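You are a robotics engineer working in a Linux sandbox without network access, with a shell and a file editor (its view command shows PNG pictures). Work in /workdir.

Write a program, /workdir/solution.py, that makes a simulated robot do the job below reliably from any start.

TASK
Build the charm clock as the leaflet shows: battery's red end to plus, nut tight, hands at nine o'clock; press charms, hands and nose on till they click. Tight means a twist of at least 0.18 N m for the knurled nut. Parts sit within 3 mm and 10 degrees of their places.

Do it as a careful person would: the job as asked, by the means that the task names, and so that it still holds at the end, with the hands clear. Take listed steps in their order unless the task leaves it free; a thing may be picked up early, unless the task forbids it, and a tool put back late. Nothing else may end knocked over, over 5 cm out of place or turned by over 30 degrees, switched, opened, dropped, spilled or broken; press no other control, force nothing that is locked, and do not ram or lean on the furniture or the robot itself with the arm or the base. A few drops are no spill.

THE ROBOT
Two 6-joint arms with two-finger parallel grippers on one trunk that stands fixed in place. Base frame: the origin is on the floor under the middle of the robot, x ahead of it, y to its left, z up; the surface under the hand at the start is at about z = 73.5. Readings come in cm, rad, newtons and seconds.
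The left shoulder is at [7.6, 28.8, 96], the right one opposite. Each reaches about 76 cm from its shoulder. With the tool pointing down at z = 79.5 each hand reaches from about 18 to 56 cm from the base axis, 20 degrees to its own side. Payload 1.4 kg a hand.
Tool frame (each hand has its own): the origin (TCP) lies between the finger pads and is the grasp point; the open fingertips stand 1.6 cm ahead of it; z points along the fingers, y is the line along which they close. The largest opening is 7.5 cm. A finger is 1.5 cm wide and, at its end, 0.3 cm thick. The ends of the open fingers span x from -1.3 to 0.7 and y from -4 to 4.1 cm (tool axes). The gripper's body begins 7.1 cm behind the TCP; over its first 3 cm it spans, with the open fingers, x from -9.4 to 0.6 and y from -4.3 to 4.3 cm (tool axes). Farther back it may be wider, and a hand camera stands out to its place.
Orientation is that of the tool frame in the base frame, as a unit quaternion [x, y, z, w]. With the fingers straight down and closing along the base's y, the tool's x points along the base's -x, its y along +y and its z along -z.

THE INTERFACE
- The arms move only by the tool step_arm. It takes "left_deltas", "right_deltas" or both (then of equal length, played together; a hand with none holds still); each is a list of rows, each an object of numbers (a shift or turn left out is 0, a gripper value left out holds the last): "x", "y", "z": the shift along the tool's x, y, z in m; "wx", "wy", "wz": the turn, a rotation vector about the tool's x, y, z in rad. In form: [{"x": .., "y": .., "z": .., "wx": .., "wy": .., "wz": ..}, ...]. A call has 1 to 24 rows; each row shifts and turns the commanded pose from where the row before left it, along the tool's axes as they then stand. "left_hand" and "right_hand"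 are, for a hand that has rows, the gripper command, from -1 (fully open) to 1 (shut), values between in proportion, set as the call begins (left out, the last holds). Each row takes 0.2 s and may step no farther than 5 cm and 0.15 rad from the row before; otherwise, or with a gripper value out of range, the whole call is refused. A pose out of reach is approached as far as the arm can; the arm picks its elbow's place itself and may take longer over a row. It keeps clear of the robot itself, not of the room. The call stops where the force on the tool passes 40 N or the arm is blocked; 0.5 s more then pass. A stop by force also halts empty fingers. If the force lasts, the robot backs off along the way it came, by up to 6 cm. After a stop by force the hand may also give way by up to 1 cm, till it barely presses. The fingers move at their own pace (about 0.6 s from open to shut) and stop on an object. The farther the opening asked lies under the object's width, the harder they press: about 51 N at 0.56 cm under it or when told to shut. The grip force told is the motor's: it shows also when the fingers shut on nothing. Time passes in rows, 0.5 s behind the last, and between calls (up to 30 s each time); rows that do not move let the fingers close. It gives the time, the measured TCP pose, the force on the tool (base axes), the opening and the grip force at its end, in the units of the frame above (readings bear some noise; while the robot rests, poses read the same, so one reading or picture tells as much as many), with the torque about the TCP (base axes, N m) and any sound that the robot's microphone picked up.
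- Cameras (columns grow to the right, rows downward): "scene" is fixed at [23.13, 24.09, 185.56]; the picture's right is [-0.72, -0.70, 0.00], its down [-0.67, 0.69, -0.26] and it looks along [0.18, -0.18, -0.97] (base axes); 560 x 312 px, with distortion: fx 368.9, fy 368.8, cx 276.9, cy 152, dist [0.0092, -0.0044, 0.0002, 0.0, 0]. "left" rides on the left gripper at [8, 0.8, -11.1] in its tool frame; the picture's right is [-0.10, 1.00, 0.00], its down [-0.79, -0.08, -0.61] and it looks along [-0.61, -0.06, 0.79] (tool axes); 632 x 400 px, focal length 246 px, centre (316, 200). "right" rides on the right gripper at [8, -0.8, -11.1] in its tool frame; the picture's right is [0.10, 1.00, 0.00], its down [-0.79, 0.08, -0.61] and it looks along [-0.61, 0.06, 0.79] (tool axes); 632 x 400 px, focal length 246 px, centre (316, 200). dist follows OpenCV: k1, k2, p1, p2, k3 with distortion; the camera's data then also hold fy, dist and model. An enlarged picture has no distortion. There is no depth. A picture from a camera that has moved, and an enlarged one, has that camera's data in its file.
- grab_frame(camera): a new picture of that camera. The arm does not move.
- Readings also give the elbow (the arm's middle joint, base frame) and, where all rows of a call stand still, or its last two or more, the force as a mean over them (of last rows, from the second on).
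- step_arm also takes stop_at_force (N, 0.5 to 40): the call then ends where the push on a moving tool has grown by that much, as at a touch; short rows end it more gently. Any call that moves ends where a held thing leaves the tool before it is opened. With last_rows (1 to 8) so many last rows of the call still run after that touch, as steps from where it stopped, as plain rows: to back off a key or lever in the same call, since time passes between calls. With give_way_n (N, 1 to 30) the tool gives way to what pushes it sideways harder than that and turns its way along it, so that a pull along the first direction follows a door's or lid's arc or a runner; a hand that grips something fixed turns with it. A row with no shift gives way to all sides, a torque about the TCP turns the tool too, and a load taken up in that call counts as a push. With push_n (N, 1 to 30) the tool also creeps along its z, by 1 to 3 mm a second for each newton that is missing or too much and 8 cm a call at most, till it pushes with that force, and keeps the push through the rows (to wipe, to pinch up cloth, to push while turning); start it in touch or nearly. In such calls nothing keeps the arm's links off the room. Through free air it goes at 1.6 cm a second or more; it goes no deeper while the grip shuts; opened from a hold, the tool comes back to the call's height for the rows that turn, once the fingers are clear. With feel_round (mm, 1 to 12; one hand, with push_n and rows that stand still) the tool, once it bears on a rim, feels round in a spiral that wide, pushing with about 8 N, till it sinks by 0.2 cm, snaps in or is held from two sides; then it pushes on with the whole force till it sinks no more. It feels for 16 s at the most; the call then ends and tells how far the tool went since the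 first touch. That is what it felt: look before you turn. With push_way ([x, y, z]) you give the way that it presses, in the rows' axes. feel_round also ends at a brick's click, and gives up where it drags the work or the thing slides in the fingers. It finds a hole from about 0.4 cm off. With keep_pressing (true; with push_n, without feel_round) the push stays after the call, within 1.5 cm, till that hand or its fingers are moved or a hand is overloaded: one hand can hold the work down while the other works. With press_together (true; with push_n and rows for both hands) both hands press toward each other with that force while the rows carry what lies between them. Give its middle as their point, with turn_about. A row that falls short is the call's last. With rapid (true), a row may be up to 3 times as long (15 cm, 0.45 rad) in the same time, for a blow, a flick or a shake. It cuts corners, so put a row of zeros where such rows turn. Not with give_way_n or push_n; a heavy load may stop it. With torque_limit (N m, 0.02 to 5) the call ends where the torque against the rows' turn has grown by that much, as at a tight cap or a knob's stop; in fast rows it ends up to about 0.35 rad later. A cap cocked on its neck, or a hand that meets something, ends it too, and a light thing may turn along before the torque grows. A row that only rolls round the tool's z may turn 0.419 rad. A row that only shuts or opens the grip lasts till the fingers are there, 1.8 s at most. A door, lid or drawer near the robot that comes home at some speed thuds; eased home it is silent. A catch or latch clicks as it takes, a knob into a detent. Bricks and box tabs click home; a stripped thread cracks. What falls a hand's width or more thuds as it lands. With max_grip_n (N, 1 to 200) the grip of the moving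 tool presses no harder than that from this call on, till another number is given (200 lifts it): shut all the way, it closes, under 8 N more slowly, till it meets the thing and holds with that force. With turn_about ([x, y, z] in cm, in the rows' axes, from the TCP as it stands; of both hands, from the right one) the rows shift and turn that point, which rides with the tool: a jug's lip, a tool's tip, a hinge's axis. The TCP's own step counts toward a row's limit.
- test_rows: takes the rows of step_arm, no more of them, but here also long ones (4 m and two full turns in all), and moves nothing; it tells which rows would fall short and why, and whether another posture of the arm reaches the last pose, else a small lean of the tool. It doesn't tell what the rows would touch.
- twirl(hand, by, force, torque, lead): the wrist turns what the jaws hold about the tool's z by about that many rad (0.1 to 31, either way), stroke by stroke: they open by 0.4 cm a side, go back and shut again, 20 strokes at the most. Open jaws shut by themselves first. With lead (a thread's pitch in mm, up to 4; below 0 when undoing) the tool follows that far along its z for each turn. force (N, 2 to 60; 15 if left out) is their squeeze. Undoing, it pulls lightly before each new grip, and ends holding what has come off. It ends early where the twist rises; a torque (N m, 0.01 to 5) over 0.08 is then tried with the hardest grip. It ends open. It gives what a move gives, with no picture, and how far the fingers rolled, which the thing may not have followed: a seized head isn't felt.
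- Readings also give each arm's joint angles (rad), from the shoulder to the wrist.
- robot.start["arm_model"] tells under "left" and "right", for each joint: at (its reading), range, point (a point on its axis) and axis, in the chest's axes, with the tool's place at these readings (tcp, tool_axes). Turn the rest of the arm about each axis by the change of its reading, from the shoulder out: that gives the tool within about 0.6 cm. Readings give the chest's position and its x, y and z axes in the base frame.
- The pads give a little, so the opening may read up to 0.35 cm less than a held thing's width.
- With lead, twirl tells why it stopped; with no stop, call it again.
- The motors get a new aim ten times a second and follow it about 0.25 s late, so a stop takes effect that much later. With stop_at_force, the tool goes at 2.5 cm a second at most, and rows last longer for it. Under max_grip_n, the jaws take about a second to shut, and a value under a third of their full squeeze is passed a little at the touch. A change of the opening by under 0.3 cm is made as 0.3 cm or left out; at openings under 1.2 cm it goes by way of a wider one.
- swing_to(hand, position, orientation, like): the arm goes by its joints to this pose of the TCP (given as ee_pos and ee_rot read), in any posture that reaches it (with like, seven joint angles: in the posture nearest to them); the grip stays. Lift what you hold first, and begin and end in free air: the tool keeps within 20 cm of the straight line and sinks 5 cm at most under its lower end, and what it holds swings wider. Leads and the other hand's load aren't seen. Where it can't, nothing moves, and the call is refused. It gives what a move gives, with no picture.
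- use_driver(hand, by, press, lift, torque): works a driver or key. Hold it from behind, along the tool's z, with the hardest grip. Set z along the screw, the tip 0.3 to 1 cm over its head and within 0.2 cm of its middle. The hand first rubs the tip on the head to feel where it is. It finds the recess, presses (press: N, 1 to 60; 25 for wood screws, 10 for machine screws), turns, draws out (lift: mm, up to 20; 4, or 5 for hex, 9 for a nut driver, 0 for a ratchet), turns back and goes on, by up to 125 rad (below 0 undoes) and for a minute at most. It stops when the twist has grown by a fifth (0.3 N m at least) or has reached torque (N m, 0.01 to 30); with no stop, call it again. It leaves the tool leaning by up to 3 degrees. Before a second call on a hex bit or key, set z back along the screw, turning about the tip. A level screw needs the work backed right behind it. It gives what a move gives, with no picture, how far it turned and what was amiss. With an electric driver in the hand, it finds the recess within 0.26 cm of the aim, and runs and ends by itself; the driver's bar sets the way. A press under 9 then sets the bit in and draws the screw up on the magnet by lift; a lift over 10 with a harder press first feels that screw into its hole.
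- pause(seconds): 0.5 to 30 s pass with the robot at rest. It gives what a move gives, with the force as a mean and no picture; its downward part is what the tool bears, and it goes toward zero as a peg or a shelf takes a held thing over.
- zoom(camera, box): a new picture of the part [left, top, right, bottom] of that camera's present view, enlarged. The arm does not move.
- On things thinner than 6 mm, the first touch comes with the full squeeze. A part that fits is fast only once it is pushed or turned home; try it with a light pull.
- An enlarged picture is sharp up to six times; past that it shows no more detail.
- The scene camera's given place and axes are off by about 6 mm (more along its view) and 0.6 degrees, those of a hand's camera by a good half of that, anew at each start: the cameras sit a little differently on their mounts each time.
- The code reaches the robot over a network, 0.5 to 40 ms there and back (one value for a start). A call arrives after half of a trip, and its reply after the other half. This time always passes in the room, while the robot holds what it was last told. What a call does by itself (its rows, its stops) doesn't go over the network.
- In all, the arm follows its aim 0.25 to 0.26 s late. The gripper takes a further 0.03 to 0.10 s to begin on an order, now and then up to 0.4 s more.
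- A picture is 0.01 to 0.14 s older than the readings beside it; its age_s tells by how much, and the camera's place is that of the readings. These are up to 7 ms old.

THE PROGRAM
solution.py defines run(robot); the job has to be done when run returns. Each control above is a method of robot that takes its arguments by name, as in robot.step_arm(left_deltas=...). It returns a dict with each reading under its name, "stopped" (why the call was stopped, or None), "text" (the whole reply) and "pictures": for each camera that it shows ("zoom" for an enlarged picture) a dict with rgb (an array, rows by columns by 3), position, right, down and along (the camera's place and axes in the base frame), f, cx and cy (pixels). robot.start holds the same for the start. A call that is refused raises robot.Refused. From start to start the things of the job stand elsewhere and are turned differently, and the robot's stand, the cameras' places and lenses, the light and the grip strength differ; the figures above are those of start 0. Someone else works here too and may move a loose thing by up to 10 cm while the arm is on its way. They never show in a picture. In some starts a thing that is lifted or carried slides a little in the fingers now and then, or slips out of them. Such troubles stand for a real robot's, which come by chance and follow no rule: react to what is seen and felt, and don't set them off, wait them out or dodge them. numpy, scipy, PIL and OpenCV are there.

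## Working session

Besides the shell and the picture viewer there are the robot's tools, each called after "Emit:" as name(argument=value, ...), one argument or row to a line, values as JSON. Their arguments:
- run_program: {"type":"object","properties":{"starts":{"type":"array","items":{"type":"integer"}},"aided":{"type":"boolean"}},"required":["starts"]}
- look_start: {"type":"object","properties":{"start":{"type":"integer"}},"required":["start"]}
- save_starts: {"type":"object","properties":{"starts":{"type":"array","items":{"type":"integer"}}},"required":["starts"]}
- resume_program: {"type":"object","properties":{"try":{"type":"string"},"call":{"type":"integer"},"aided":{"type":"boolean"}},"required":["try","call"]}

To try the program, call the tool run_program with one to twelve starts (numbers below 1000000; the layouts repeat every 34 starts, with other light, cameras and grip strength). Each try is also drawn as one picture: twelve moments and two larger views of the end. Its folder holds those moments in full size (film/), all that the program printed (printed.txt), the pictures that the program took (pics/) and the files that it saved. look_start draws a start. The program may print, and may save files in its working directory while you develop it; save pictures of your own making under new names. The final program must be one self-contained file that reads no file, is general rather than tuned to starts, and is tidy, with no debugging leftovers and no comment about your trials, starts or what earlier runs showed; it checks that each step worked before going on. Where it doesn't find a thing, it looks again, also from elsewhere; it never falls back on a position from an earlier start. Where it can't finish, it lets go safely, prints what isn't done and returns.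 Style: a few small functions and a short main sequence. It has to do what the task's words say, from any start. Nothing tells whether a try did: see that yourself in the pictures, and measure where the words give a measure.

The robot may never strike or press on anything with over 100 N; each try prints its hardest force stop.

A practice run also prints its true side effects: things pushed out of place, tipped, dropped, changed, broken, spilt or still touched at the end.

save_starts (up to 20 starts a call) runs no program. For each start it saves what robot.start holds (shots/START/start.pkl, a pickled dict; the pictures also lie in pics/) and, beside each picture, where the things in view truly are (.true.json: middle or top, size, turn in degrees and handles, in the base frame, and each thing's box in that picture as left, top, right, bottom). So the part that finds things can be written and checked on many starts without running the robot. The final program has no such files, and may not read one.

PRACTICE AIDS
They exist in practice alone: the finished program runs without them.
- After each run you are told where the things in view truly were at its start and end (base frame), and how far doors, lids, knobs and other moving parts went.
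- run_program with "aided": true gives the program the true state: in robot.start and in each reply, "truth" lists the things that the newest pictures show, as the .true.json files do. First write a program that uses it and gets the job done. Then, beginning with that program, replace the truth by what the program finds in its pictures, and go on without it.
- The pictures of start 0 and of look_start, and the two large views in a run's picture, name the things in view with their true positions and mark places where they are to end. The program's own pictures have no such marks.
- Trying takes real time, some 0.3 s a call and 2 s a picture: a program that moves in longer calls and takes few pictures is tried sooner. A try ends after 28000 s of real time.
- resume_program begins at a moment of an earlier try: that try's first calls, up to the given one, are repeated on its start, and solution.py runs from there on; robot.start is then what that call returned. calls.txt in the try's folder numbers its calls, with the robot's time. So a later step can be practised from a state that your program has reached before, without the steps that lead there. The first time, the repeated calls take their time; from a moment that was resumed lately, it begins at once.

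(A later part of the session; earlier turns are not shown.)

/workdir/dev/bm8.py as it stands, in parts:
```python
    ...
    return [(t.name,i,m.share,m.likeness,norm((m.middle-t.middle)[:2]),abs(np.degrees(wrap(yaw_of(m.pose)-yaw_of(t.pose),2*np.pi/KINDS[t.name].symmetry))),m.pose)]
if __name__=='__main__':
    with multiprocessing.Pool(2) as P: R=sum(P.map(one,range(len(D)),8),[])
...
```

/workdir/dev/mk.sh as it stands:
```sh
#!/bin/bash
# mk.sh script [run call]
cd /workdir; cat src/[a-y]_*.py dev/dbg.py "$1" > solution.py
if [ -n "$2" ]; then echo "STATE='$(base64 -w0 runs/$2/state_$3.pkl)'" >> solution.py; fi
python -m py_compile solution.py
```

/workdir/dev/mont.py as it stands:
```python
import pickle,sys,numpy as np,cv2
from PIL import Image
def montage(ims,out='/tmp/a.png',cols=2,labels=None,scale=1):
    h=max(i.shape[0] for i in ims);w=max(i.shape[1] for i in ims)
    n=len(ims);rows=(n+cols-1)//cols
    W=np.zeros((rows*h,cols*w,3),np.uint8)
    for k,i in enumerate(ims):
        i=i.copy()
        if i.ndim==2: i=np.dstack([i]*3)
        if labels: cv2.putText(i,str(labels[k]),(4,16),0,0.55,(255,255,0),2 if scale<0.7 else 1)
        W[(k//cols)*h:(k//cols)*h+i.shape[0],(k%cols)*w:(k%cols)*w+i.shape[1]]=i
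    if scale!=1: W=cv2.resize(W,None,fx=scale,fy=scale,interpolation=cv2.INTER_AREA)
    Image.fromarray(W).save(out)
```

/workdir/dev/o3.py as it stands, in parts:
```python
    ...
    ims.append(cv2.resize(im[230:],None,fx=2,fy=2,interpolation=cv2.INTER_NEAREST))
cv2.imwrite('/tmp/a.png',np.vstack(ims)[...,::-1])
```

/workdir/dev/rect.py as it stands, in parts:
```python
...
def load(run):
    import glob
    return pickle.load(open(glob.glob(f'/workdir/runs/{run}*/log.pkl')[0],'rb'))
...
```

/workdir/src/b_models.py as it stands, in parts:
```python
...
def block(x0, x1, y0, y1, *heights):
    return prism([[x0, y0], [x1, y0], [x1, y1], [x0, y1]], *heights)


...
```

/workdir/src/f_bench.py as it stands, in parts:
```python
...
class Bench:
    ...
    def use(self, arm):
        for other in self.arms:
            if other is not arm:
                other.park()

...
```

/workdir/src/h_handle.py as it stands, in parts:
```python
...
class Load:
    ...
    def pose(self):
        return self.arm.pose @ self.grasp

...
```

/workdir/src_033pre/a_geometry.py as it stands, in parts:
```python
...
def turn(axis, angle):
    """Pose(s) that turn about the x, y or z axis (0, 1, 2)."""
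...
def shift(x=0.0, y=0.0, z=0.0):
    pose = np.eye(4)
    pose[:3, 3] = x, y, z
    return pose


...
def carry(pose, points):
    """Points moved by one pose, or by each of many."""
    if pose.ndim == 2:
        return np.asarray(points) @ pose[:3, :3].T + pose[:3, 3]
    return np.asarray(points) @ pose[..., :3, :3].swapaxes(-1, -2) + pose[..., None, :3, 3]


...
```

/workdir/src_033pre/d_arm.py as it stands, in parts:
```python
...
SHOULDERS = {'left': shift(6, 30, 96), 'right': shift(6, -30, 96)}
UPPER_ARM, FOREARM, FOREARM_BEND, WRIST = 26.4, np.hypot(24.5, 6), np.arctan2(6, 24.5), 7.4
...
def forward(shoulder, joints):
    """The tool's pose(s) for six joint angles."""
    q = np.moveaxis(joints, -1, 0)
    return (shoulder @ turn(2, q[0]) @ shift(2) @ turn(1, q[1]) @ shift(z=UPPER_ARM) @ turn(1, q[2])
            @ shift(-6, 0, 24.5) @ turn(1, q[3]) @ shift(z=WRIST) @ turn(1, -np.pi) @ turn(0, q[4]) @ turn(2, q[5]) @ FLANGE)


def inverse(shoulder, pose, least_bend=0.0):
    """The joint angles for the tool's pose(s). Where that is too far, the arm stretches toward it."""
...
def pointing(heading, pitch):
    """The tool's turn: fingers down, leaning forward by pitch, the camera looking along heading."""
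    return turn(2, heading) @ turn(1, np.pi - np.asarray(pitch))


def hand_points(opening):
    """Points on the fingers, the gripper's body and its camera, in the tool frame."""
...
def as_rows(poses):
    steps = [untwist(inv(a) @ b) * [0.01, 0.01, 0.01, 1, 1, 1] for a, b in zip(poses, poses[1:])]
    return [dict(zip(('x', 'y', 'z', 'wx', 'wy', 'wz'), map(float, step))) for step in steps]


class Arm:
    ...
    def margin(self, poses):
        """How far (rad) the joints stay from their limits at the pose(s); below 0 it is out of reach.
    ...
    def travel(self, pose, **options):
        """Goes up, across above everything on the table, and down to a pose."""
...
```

View /workdir/runs/034_start3/film.png

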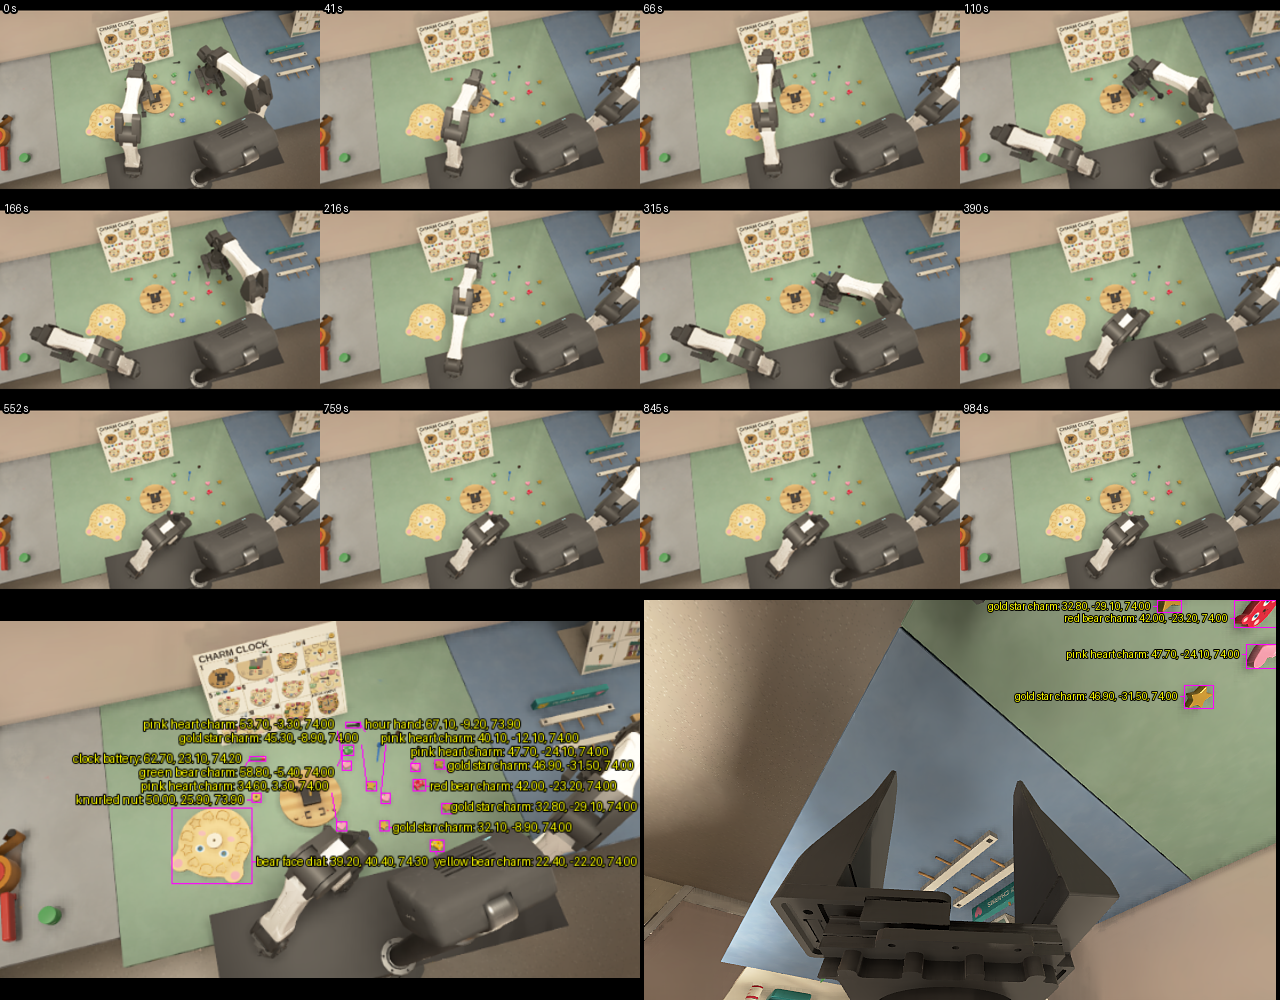

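```bash
cd /workdir; cat > dev/x16.py <<'E'


def resume(bench):
    pass


def main(bench, extra):
    rng = np.random.default_rng(int(abs(bench.arms[0].pose[0, 3]) * 1000)); out = []
    for arm in bench.arms:
        bench.use(arm)
        sg = np.sign(arm.shoulder[1, 3])
        arm.travel(shift(38, 20 * sg, 95) @ pointing(0, 0), opening=4.5)
        n = 0
        while n < 250:
            R = pointing(rng.uniform(-2.6, 2.6), rng.uniform(-0.6, 0.95)); y = sg * rng.uniform(-25, 45); z = rng.choice([75, 75, 79, 79, rng.uniform(79, 98)])
            xs = np.arange(38, 16, -1.1)
            poses = np.array([shift(x, y, z) @ R for x in xs])
            ok = arm.margin(poses) > 0.03
            if ok.sum() < 8: continue
            poses = poses[ok.argmax():][:np.r_[ok[ok.argmax():], False].argmin()]
            if len(poses) < 6 or carry(poses[-1], np.vstack([hand_points(4), [[-4.4, 0, -24]]]))[:, 0].min() > 20: continue
            lead = forward(arm.shoulder, np.linspace(arm.joints, inverse(arm.shoulder, poses[0]), 5))
            rows = as_rows(np.vstack([lead, poses[1:]]))
            try: r = arm.robot.test_rows(**{arm.side + '_deltas': rows})
            except arm.robot.Refused as ex: r = {'text': 'refused ' + str(ex)}
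            out.append((arm.side, poses, r['text'])); n += 1
        pickle.dump(out, open('probe.pkl', 'wb'))
    print('DONE')
E
dev/mk.sh dev/x16.py
```

```text
(no output)
```

Emit:
run_program(
  starts=[3],
  aided=true,
)

```text
start 3: the program ran to its end; ended at 17 s after 504 calls; force stops 0; side effects: none; picture: runs/035_start3/film.png
truly, at the start (base frame, cm): bear face dial middle [39.2, 40.4, 74.3], turned 64.0 degrees; clock battery middle [62.7, 23.1, 74.2], turned -101.0 degrees; knurled nut middle [60.8, 6.5, 73.9], turned 164.0 degrees; red bear charm middle [42.0, -23.2, 74.0], turned 114.0 degrees; pink heart charm middle [33.2, 2.9, 74.0], turned -98.0 degrees; gold star charm middle [38.5, -4.2, 74.0], turned -87.0 degrees; yellow bear charm middle [22.4, -22.2, 74.0], turned 41.0 degrees; gold star charm middle [32.8, -29.1, 74.0], turned -158.0 degrees; pink heart charm middle [47.7, -24.1, 74.0], turned -92.0 degrees; blue bear charm middle [28.7, -2.2, 74.0], turned -97.0 degrees; pink heart charm middle [40.1, -12.1, 74.0], turned -78.0 degrees; gold star charm middle [45.3, -8.9, 74.0], turned -114.0 degrees; green bear charm middle [58.8, -5.4, 74.0], turned -74.0 degrees; gold star charm middle [46.9, -31.5, 74.0], turned 112.0 degrees; pink heart charm middle [53.7, -3.3, 74.0], turned -121.0 degrees; hour hand middle [67.1, -9.2, 73.9], turned -98.0 degrees
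truly, at the end (base frame, cm): bear face dial middle [39.2, 40.4, 74.3], turned 64.0 degrees; clock battery middle [62.7, 23.1, 74.2], turned -101.0 degrees; knurled nut middle [60.8, 6.5, 73.9], turned 164.0 degrees; red bear charm middle [42.0, -23.2, 74.0], turned 114.0 degrees; pink heart charm middle [33.2, 2.9, 74.0], turned -98.0 degrees; gold star charm middle [38.5, -4.2, 74.0], turned -87.0 degrees; yellow bear charm middle [22.4, -22.2, 74.0], turned 41.0 degrees; gold star charm middle [32.8, -29.1, 74.0], turned -158.0 degrees; pink heart charm middle [47.7, -24.1, 74.0], turned -92.0 degrees; blue bear charm middle [28.7, -2.2, 74.0], turned -97.0 degrees; pink heart charm middle [40.1, -12.1, 74.0], turned -78.0 degrees; gold star charm middle [45.3, -8.9, 74.0], turned -114.0 degrees; green bear charm middle [58.8, -5.4, 74.0], turned -74.0 degrees; gold star charm middle [46.9, -31.5, 74.0], turned 112.0 degrees; pink heart charm middle [53.7, -3.3, 74.0], turned -121.0 degrees; hour hand middle [67.1, -9.2, 73.9], turned -98.0 degrees
DONE
```

```bash
cd /workdir/dev; python - <<'E'
import pickle,re,collections
O=pickle.load(open('/workdir/runs/035_start3/probe.pkl','rb')); print(len(O))
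for s,p,t in O[:4]: print(s,len(p),t[:420]); print('--')
print(collections.Counter(m for s,p,t in O for m in set(re.findall(r'row \d+: ([a-z\' ]+)',t))).most_common(8))
E
```

```text
500
left 14 left hand would fall short: row 16, 17 (row 16: the arm would meet the robot's body; short by 0.5 cm and 0.0 rad; no clear posture reaches the last pose from here; it does with the tool turned by [-0.122, 0.105, -0.209] rad about the base axes)
--
left 15 left hand would fall short: row 11, 12, 13, 14, 15, 16, 17, 18 (row 11: the arm would meet the robot's body; short by 0.8 cm and 0.0 rad; no clear posture reaches the last pose from here; it does with the tool turned by [-0.227, -0.052, -0.122] rad about the base axes)
--
left 20 left hand would fall short: row 15, 16, 17, 18, 19, 20, 21, 22, 23 (row 15: the arm would meet the robot's body; short by 1.2 cm and 0.0 rad; no clear posture reaches the last pose from here)
--
left 15 left hand would fall short: row 12, 13, 14, 15, 16, 17, 18 (row 12: the arm would meet the robot's body; short by 0.7 cm and 0.0 rad; no clear posture reaches the last pose from here)
--
[("the arm would meet the robot's body", 378)]
```

```bash
cd /workdir/dev; cat > o6.py <<'E'
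from lib import *
O=pickle.load(open('/workdir/runs/035_start3/probe.pkl','rb'))
B=[];FREE=[]
for s,p,t in O:
    m=re.search(r"\(row (\d+): the arm would meet the robot's body; short by ([\d.]+)",t)
    if not m: FREE+=[(s,x) for x in p]; continue
    k=int(m[1])-4
    if k<1: continue
    FREE+=[(s,x) for x in p[:k]]; B.append((s,shift(x=min(float(m[2]),1.4))@p[k]))
def feats(s,T):
    q=inverse(SHOULDERS[s],T); S=SHOULDERS[s]; a=S@turn(2,q[0])@shift(2)@turn(1,q[1])@shift(z=UPPER_ARM); b=a@turn(1,q[2])@shift(-6,0,24.5); c=b@turn(1,q[3])@shift(z=WRIST)
    H=carry(T,hand_points(4.5)); 
    return dict(cam=H[:8],body=H[8:12],fing=H[12:],j5=c[None,:3,3],j4=b[None,:3,3],el=a[None,:3,3])
if __name__=='__main__':
    print(len(B),len(FREE))
    im=np.full((900,1500,3),255,np.uint8)
    cols=dict(cam=(255,0,0),body=(0,160,0),fing=(0,0,255),j5=(200,0,200),j4=(0,170,200))
    R=dict(cam=0,body=0,fing=0,j5=3.5,j4=4)
    for s,T in B:
        F=feats(s,T); k=min(cols,key=lambda k:F[k][:,0].min()-R[k]); P=F[k][F[k][:,0].argmin()]-[R[k],0,0]
        cv2.circle(im,(int(500+P[1]*9),int(880-(P[2]-70)*20)),3,cols[k],-1); cv2.putText(im,f'{P[0]:.0f}',(int(504+P[1]*9),int(884-(P[2]-70)*20)),0,0.33,cols[k])
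        cv2.circle(im,(int(1000+P[0]*20),int(880-(P[2]-70)*20)),3,cols[k],-1)
    for z in range(70,115,5): cv2.putText(im,str(z),(0,880-(z-70)*20),0,0.4,(0,0,0))
    for y in range(-50,51,10): cv2.putText(im,str(y),(500+y*9,895),0,0.4,(0,0,0))
    for x in range(0,25,2): cv2.putText(im,str(x),(1000+x*20,895),0,0.4,(0,0,0))
    cv2.imwrite('/tmp/a.png',im[...,::-1])
E
python o6.py
```

```text
377 7200
```

View /tmp/a.png

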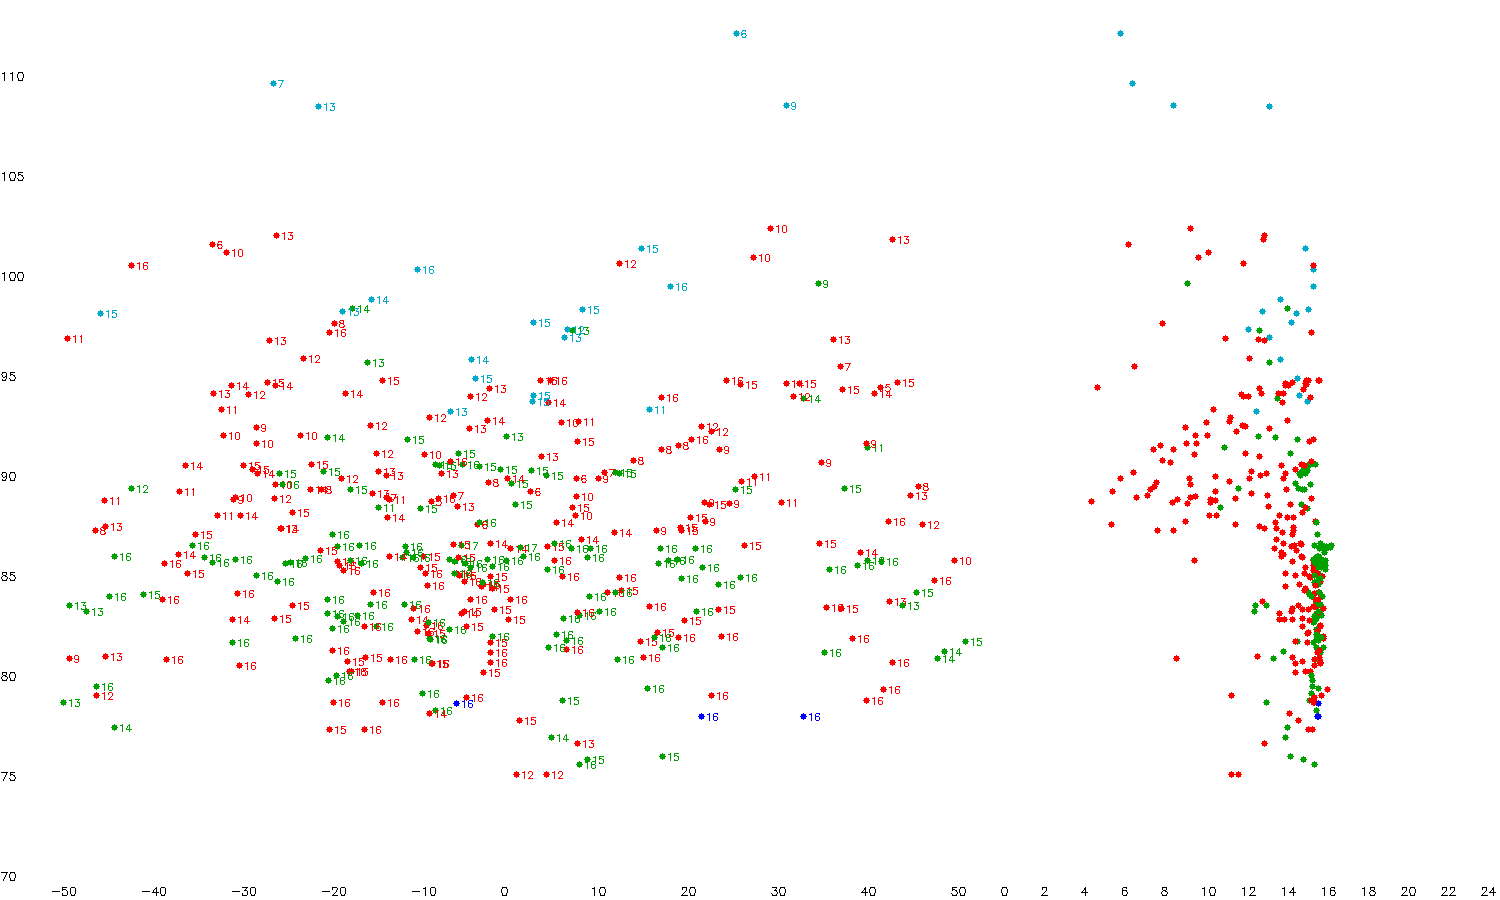

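```bash
cd /workdir/dev; cat > o7.py <<'E'
from o6 import *
def clear(s,T,Xb=16.0,Zt=86.5,Xc=16,Yc=20,R=4):
    F=feats(s,T); H=np.vstack([F['cam'],F['body'],F['fing'],carry(T,block(2,5,-2,2,-10,-12))])
    beam=np.maximum(H[:,0]-Xb,H[:,2]-Zt).min()
    W=np.vstack([F['j4'],F['j5']])
    trunk=np.maximum(W[:,0]-R-Xc,abs(W[:,1])-R-Yc).min()
    return beam,trunk
C=np.array([clear(*b) for b in B]); m=C.min(1)
print(np.percentile(m,[1,5,25,50,75,90,95,99]))
for (s,T),c in sorted(zip(B,C),key=lambda x:-x[1].min())[:28]:
    F=feats(s,T); sg=1 if s=='left' else -1
    print(c.round(1),'tcp',(T[:3,3]*[1,sg,1]).round(0),'cam',(F['cam'][F['cam'][:,0].argmin()]*[1,sg,1]).round(0),'body',(F['body'][F['body'][:,0].argmin()]*[1,sg,1]).round(0),'j4',(F['j4'][0]*[1,sg,1]).round(0),'q',np.degrees(inverse(SHOULDERS[s],T)).round(0)*[sg,1,1,1,sg,sg])
CF=np.array([clear(*b) for b in FREE[::3]]); print('free',np.percentile(CF[:,0],[0,0.5,1,2,5]),np.percentile(CF[:,1],[0,0.5,1,2,5]))
E
python o7.py
```

```text
[-4.44 -2.36 -0.58 -0.19  0.03  0.25  0.38  5.45]
[ 7.5 11.9] tcp [19. 28. 96.] cam [ 19.  24. 110.] body [  9.  35. 100.] j4 [ 15.  36. 118.] q [ 34. -38. 140.  80. -16.  84.]
[9.5 6. ] tcp [21. 22. 97.] cam [ 9. 33. 97.] body [ 13.  24. 101.] j4 [ 10.  30. 117.] q [  1. -59. 147.  53. -38. -36.]
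[7.7 5.5] tcp [24. 29. 94.] cam [ 10.  28. 101.] body [ 20.  25. 100.] j4 [ 18.  30. 118.] q [ -2. -34. 138.  51.  -1.  -2.]
[5.5 7. ] tcp [20. 31. 94.] cam [  6.  32. 102.] body [ 16.  27. 100.] j4 [ 16.  31. 118.] q [  5. -39. 140.  60.  -6. -18.]
[5.6 5.4] tcp [23. 29. 91.] cam [ 10.  30. 101.] body [20. 34. 98.] j4 [ 23.  29. 115.] q [ -2. -21. 137.  55.   1.   7.]
[2.9 9.8] tcp [20. 33. 91.] cam [ 10.  30. 103.] body [17. 37. 98.] j4 [ 23.  34. 115.] q [ 13. -20. 137.  60.   1.  11.]
[1.7 4.2] tcp [23.  2. 79.] cam [30. 10. 86.] body [15.  2. 89.] j4 [ 24.   3. 104.] q [-56.  25. 119.  34. -19. -84.]
[1.3 2.8] tcp [21. 27. 79.] cam [10. 25. 90.] body [19. 22. 86.] j4 [ 22.  27. 103.] q [-11.  -4. 157.  19.   1.   9.]
[1.  6.4] tcp [20.  1. 79.] cam [29.  9. 82.] body [15.  4. 90.] j4 [ 27.   5. 102.] q [-51.  28. 119.  37. -40. -97.]
[0.9 2.3] tcp [23. -4. 79.] cam [25.  5. 87.] body [15. -9. 89.] j4 [ 22.  -3. 103.] q [-63.  32. 108.  29. -13. -49.]
[0.7 4.1] tcp [22.  1. 79.] cam [28. 11. 84.] body [15.  1. 90.] j4 [ 24.   5. 103.] q [-54.  23. 124.  26. -29. -76.]
[0.7 1.4] tcp [22. 26. 79.] cam [21. 35. 88.] body [16. 19. 87.] j4 [ 21.  24. 103.] q [-21.  -5. 157.  26.  -7. -76.]
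[0.6 5.3] tcp [21. -6. 75.] cam [27.  5. 77.] body [17. -4. 87.] j4 [25.  3. 97.] q [-54.  38. 120.   4. -44. -64.]
[0.6 1.9] tcp [21. 26. 79.] cam [ 9. 23. 89.] body [17. 29. 86.] j4 [ 21.  26. 103.] q [-14.  -9. 160.  19.   8.  37.]
[0.5 6.1] tcp [22. -4. 75.] cam [28.  7. 77.] body [17. -2. 87.] j4 [26.  3. 97.] q [-53.  37. 119.  13. -42. -73.]
[0.5 3.7] tcp [21. -5. 79.] cam [26.  6. 83.] body [15. -5. 90.] j4 [ 24.   1. 102.] q [-58.  29. 117.  19. -32. -63.]
[0.5 6.9] tcp [ 19. -11.  79.] cam [28. -2. 80.] body [16. -7. 91.] j4 [ 27.  -5. 101.] q [-59.  43.  97.  36. -49. -83.]
[0.5 6.7] tcp [21. 30. 79.] cam [ 9. 26. 89.] body [16. 33. 86.] j4 [ 20.  31. 103.] q [  3. -10. 161.  18.   6.  29.]
[2.9 0.4] tcp [23. 23. 84.] cam [10. 27. 92.] body [18. 20. 90.] j4 [ 20.  24. 108.] q [-22. -20. 155.  25.  -1.  -4.]
[0.4 8.6] tcp [22. 36. 79.] cam [24. 25. 85.] body [15. 38. 90.] j4 [ 24.  33. 103.] q [  9.   0. 153.  35.  25. 109.]
[ 0.4 14.7] tcp [32. 41. 75.] cam [16. 43. 80.] body [27. 46. 80.] j4 [23. 39. 98.] q [ 28.  18. 156. -24. -15. -23.]
[0.3 3.4] tcp [20. -8. 79.] cam [25.  3. 81.] body [15. -7. 91.] j4 [ 23.   2. 100.] q [-58.  31. 119.   4. -41. -54.]
[0.3 6.4] tcp [19. 33. 87.] cam [14. 44. 99.] body [14. 34. 94.] j4 [ 20.  30. 111.] q [  2. -28. 150.  57.  -5. -78.]
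[0.3 3. ] tcp [22. 11. 75.] cam [24. 23. 78.] body [16. 10. 87.] j4 [23. 19. 98.] q [-33.  19. 152.  -4. -40. -71.]
[0.3 3.2] tcp [21. 11. 80.] cam [16. 18. 94.] body [16.  9. 87.] j4 [ 24.   4. 103.] q [-56.  24. 121.  43.   2. -12.]
[ 0.3 12.5] tcp [26. 36. 75.] cam [15. 36. 87.] body [24. 40. 82.] j4 [29. 37. 99.] q [ 16.  20. 143.  14.  -0.  -3.]
[0.3 3. ] tcp [ 21. -11.  75.] cam [24.  1. 77.] body [ 16. -10.  87.] j4 [23.  0. 96.] q [-60.  40. 117.  -9. -35. -42.]
[0.3 7.6] tcp [19. 39. 79.] cam [14. 42. 94.] body [16. 35. 86.] j4 [ 27.  32. 100.] q [  5.  14. 149.  31.  17. -52.]
free [-5.19 -1.69 -1.19 -0.69  0.05] [-12.07  -6.35  -4.12  -1.82   1.06]
```

```bash
cd /workdir/dev; cat > o8.py <<'E'
from o6 import *
def P(s,T):
    F=feats(s,T); sg=1 if s=='left' else -1; H=np.vstack([F['cam'],F['body'],F['fing'],carry(T,block(2,5,-2,2,-10,-12))])
    return np.maximum(H[:,0]-16,H[:,2]-86.5).min(),np.array([F['el'][0],(F['el'][0]+F['j4'][0])/2,F['j4'][0],F['j5'][0]])*[1,sg,1],np.degrees(inverse(SHOULDERS[s],T))*[sg,1,1,1,sg,sg]
for s,T in B:
    b,W,q=P(s,T)
    if b>0.6 and q[0]<-25: print(round(b,1),W.round(0).ravel(),q.round(0))
FF=[P(*f) for f in FREE]; W=np.array([f[1] for f in FF]); Q=np.array([f[2] for f in FF]); print(Q[:,0].min())
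for k,n in enumerate(('el','mid','j4','j5')):
    print(n,[(y,round(W[sel,k,0].min(),1)) for y in range(-20,30,5) for sel in [abs(W[:,k,1]-y)<2.5] if sel.any()])
E
python o8.py
```

```text
0.7 [ 14.  14. 117.  17.   9. 106.  19.   4.  94.  19.   4.  87.] [-64.  38. 130.  16.  32. -83.]
1.7 [ 13.  19. 120.  19.  11. 112.  24.   3. 104.  24.   3.  96.] [-56.  25. 119.  34. -19. -84.]
6.2 [ -9.  43. 111.   1.  35. 112.  10.  26. 112.  14.  23. 108.] [-42. -55. 156.  30. -23. -19.]
0.9 [ 13.  16. 118.  18.   7. 111.  22.  -3. 103.  23.  -4.  96.] [-63.  32. 108.  29. -13. -49.]
0.7 [ 13.  20. 120.  19.  13. 112.  24.   5. 103.  25.   5.  96.] [-54.  23. 124.  26. -29. -76.]
1.0 [ 15.  19. 119.  21.  12. 111.  27.   5. 102.  26.   5.  95.] [-51.  28. 119.  37. -40. -97.]
0.6 [  7.  28. 122.  12.  19. 114.  16.  10. 107.  16.  11.  99.] [-63.   1. 142.  42.  17. -74.]
3.3 [ -7.  43. 113.   2.  34. 111.  11.  25. 110.  14.  22. 104.] [-47. -50. 161.  31.  37.  37.]
-86.73819057856173
el [(5, np.float64(7.7)), (10, np.float64(9.7)), (15, np.float64(-4.0)), (20, np.float64(-5.9)), (25, np.float64(-11.3))]
mid [(-5, np.float64(8.6)), (0, np.float64(12.3)), (5, np.float64(10.9)), (10, np.float64(7.2)), (15, np.float64(10.9)), (20, np.float64(8.6)), (25, np.float64(3.5))]
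j4 [(-20, np.float64(9.5)), (-15, np.float64(14.8)), (-10, np.float64(17.0)), (-5, np.float64(7.9)), (0, np.float64(8.3)), (5, np.float64(14.9)), (10, np.float64(10.9)), (15, np.float64(8.5)), (20, np.float64(7.6)), (25, np.float64(10.4))]
j5 [(-20, np.float64(9.5)), (-15, np.float64(15.7)), (-10, np.float64(14.3)), (-5, np.float64(8.1)), (0, np.float64(17.6)), (5, np.float64(12.0)), (10, np.float64(11.3)), (15, np.float64(7.6)), (20, np.float64(13.5)), (25, np.float64(14.8))]
```

```bash
cd /workdir; for s in 7 16; do echo == $s; grep -E "TEST|OUTLIER|MISTAKEN" runs/034_start$s/text.txt | grep -v Traceback | sed 's/array//g' | cut -c1-230 | head -16; done; grep -E "route|hover|round|gripped|held|put" runs/034_start7/text.txt | sed -n '/route heart/,$p' | cut -c1-150 | head -48
```

```text
== 7
[113] TEST believed star, on side 270 [27.88 11.54] 164.65 found [('star, on side 270', 0.98, 0.58, ([27.84, 11.52]), 164)] truth [('gold star ', [28.0, 11.6, 74.6], 164.0, 90)]
[135] TEST believed star [27.37 11.18] 165.01 found [('star', 0.98, 0.55, ([27.47, 11.32]), 21)] truth [('gold star ', [27.6, 11.6, 74.0], 129.0, 180)]
[169] TEST believed heart, on side 90 [27.84 19.51] 179.91 found [('heart, on side 90', 1.0, 0.53, ([27.87, 19.46]), -1)] truth [('pink heart', [28.0, 19.5, 74.7], 178.0, 90)]
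[197] TEST believed heart [36.94 -0.62] 59.85 found [('heart', 0.89, 0.61, ([36.82, -0.6 ]), 60)] truth [('pink heart', [36.6, -0.7, 74.0], 60.0, 0)]
[221] TEST believed yellow bear, on side 90 [27.74 19.37] 179.98 found [('yellow bear, on side 90', 0.96, 0.52, ([27.67, 19.4 ]), 0)] truth [('yellow bea', [27.8, 19.5, 74.8], 179.0, 90)]
[257] TEST believed yellow bear [23.89 -2.39] -166.35 found [('yellow bear', 0.93, 0.53, ([24.06, -2.49]), -166)] truth [('yellow bea', [23.8, -2.5, 74.0], -166.0, 0)]
[259] MISTAKEN nose 0.82
[264] TEST changed kind nose
[271] TEST believed nose [65.31 -2.18] -5.15 found [('nose, face down', 1.0, 0.44, ([64.81, -1.87]), 1)] truth [('nose cap', [64.8, -2.6, 74.2], -57.0, 0)]
[276] MISTAKEN nose 0.85
[281] TEST changed kind nose
[288] TEST believed nose [65.35 -2.2 ] 4.98 found [('nose, on side 90', 0.86, 0.5, ([64.59, -1.92]), -36)] truth [('nose cap', [64.8, -2.6, 74.2], -57.0, 0)]
[293] MISTAKEN nose 0.84
[298] TEST changed kind nose
[305] TEST believed nose [65.29 -2.2 ] 5.0 found [('nose', 0.97, 0.45, ([64.97, -2.02]), 1)] truth [('nose cap', [64.8, -2.6, 74.2], -57.0, 0)]
== 16
[122] TEST believed star, on side 270 [27.83  9.34] 164.9 found [('star, on side 270', 1.0, 0.53, ([27.68,  9.34]), 165)] truth [('gold star ', [28.0, 9.5, 74.9], -15.0, 90)]
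[144] TEST believed star [27.32  8.82] 165.42 found [('star', 0.84, 0.48, ([27.11,  8.84]), 21)] truth [('gold star ', [27.3, 8.9, 74.0], -15.0, 180)]
[635] TEST believed green bear, on side 90 [25.97 -1.02] 29.57 found [('green bear', 0.92, 0.42, ([25.  ,  0.98]), -150)] truth [('green bear', [25.1, 1.1, 74.0], 30.0, 180)]
[654] MISTAKEN nose 0.69
[659] TEST changed kind nose
[666] TEST believed nose [ 52.24 -25.81] -5.0 found [('nose', 0.93, 0.49, ([ 52.15, -25.6 ]), 0)] truth []
[135] route heart, face down [38.42  0.69] 3.72 left [28. 20.] pitch 48.0 width 2.8
[137] hover heart, face down 0.58 0.37 0.73 [-0.11  0.31 -0.13] 0.21 z -0.17
[140]    round 0.63 by reading [-0.25  0.22 -0.2 ] seen [-0.36  0.19 -0.18]
[144]    round 0.44 by reading [ 0.2  -0.04  0.19] seen [0.22 0.   0.25]
[148]    round 0.62 by reading [-0.29  0.09 -0.08] seen [-0.27  0.13 -0.15]
[152]    round 0.57 by reading [ 0.11 -0.02 -0.02] seen [ 0.09 -0.04 -0.01]
[155] gripped 2.64 2.8 [ 0.06 -0.05 -0.09] 49.5
[156] held heart, face down [0.37, 0.6, 0.45, 0.48, 0.57, 0.49, 0.45, 0.13, 0.12, 0.09] [ 0.05 -0.03  0.08  0.83 -1.95  4.51] 2.64
[160] held heart, face down [0.57] [ 0.02  0.08  0.01 -0.41  0.5  -4.86] 2.64
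[161] put [-0.15  0.24 -0.16] [-0.5, -0.1, 0.3]
[169] route heart, on side 90 [27.87 19.46] 3.72 right [36.  0.] pitch 48.0 width 2.8
[173] hover heart, on side 90 0.8 0.51 0.83 [ 0.02 -0.05 -0.2 ] 1.13 z -0.16
[176]    round 0.78 by reading [-0.18 -0.37 -0.31] seen [-0.2  -0.45 -0.24]
[180]    round 0.81 by reading [0.14 0.04 0.  ] seen [ 0.1   0.05 -0.  ]
[183] gripped 2.64 2.8 [0.16 0.12 0.06] 51.3
[184] held heart, on side 90 [0.8] [-0.   -0.02  0.01 -0.07  0.62 -0.13] 2.64
[188] held heart, on side 90 [0.74] [-0.04  0.16 -0.04 -0.13  0.21  2.74] 2.64
[189] put [-0.08 -0.03 -0.17] [0.2, 0.3, -0.3]
[197] route yellow bear, face down [ 26.48 -23.  ] 3.72 left [28. 20.] pitch 48.0 width 3.23
[202] hover yellow bear, face down 0.72 0.36 0.69 [-0.17  0.08  0.08] -0.13 z 0.11
[205]    round 0.5 by reading [-0.19 -0.12  0.02] seen [-0.13 -0.19  0.07]
[208] gripped 3.1 3.23 [-0.09 -0.22  0.13] 51.4
[209] held yellow bear, face down [0.63] [ 0.02 -0.04  0.01  0.39  0.08  2.12] 3.1
[212] held yellow bear, face down [0.52, 0.57, 0.55, 0.53, 0.57, 0.51, 0.53, 0.35, 0.34, 0.31] [-0.03  0.08  0.03 -0.16  0.05  0.95] 3.1
[213] put [-0.25  0.14 -0.15] [0.2, -0.1, 2.4]
[221] route yellow bear, on side 90 [27.67 19.4 ] 3.72 right [24. -4.] pitch 48.0 width 3.23
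[225] hover yellow bear, on side 90 0.96 0.44 0.96 [ 0.03  0.02 -0.24] 0.28 z -0.14
[228]    round 0.94 by reading [-0.2  -0.27 -0.23] seen [-0.18 -0.35 -0.17]
[232]    round 0.96 by reading [0.1  0.1  0.17] seen [0.2  0.11 0.2 ]
[236]    round 0.93 by reading [-0.01 -0.18 -0.23] seen [-0.13 -0.17 -0.25]
[240]    round 0.95 by reading [ 0.09  0.02 -0.04] seen [ 0.12  0.05 -0.03]
[243] gripped 3.13 3.23 [0.29 0.05 0.03] 47.9
[244] held yellow bear, on side 90 [0.97] [-0.01  0.08 -0.03  0.17 -0.03  0.48] 3.13
[247] held yellow bear, on side 90 [0.8] [-0.01  0.09 -0.05 -0.48  0.22  0.72] 3.13
[249] put [ 0.24  0.18 10.36] [0.4, -0.2, 0.9]
[257] route nose, face down [65.27 -2.49] 7.19 right [ 40. -20.] pitch 42.0 width 1.78
[259] hover nose, face down 0.33 0.42 0.53 [ 0.07  0.25 -0.3 ] 1.44 z -0.32
[271] route nose, face down [64.81 -1.87] 7.17 right [ 40. -20.] pitch 42.0 width 1.78
[276] hover nose, face down 0.34 0.42 0.39 [-0.18 -0.39  0.04] -5.07 z 0.02
[288] route nose, on side 90 [64.59 -1.92] 3.72 right [ 42. -20.] pitch 48.0 width 1.78
[293] hover nose, on side 90 0.36 0.4 0.02 [ 0.01 -1.35 -0.  ] -102.85 z -0.02
```

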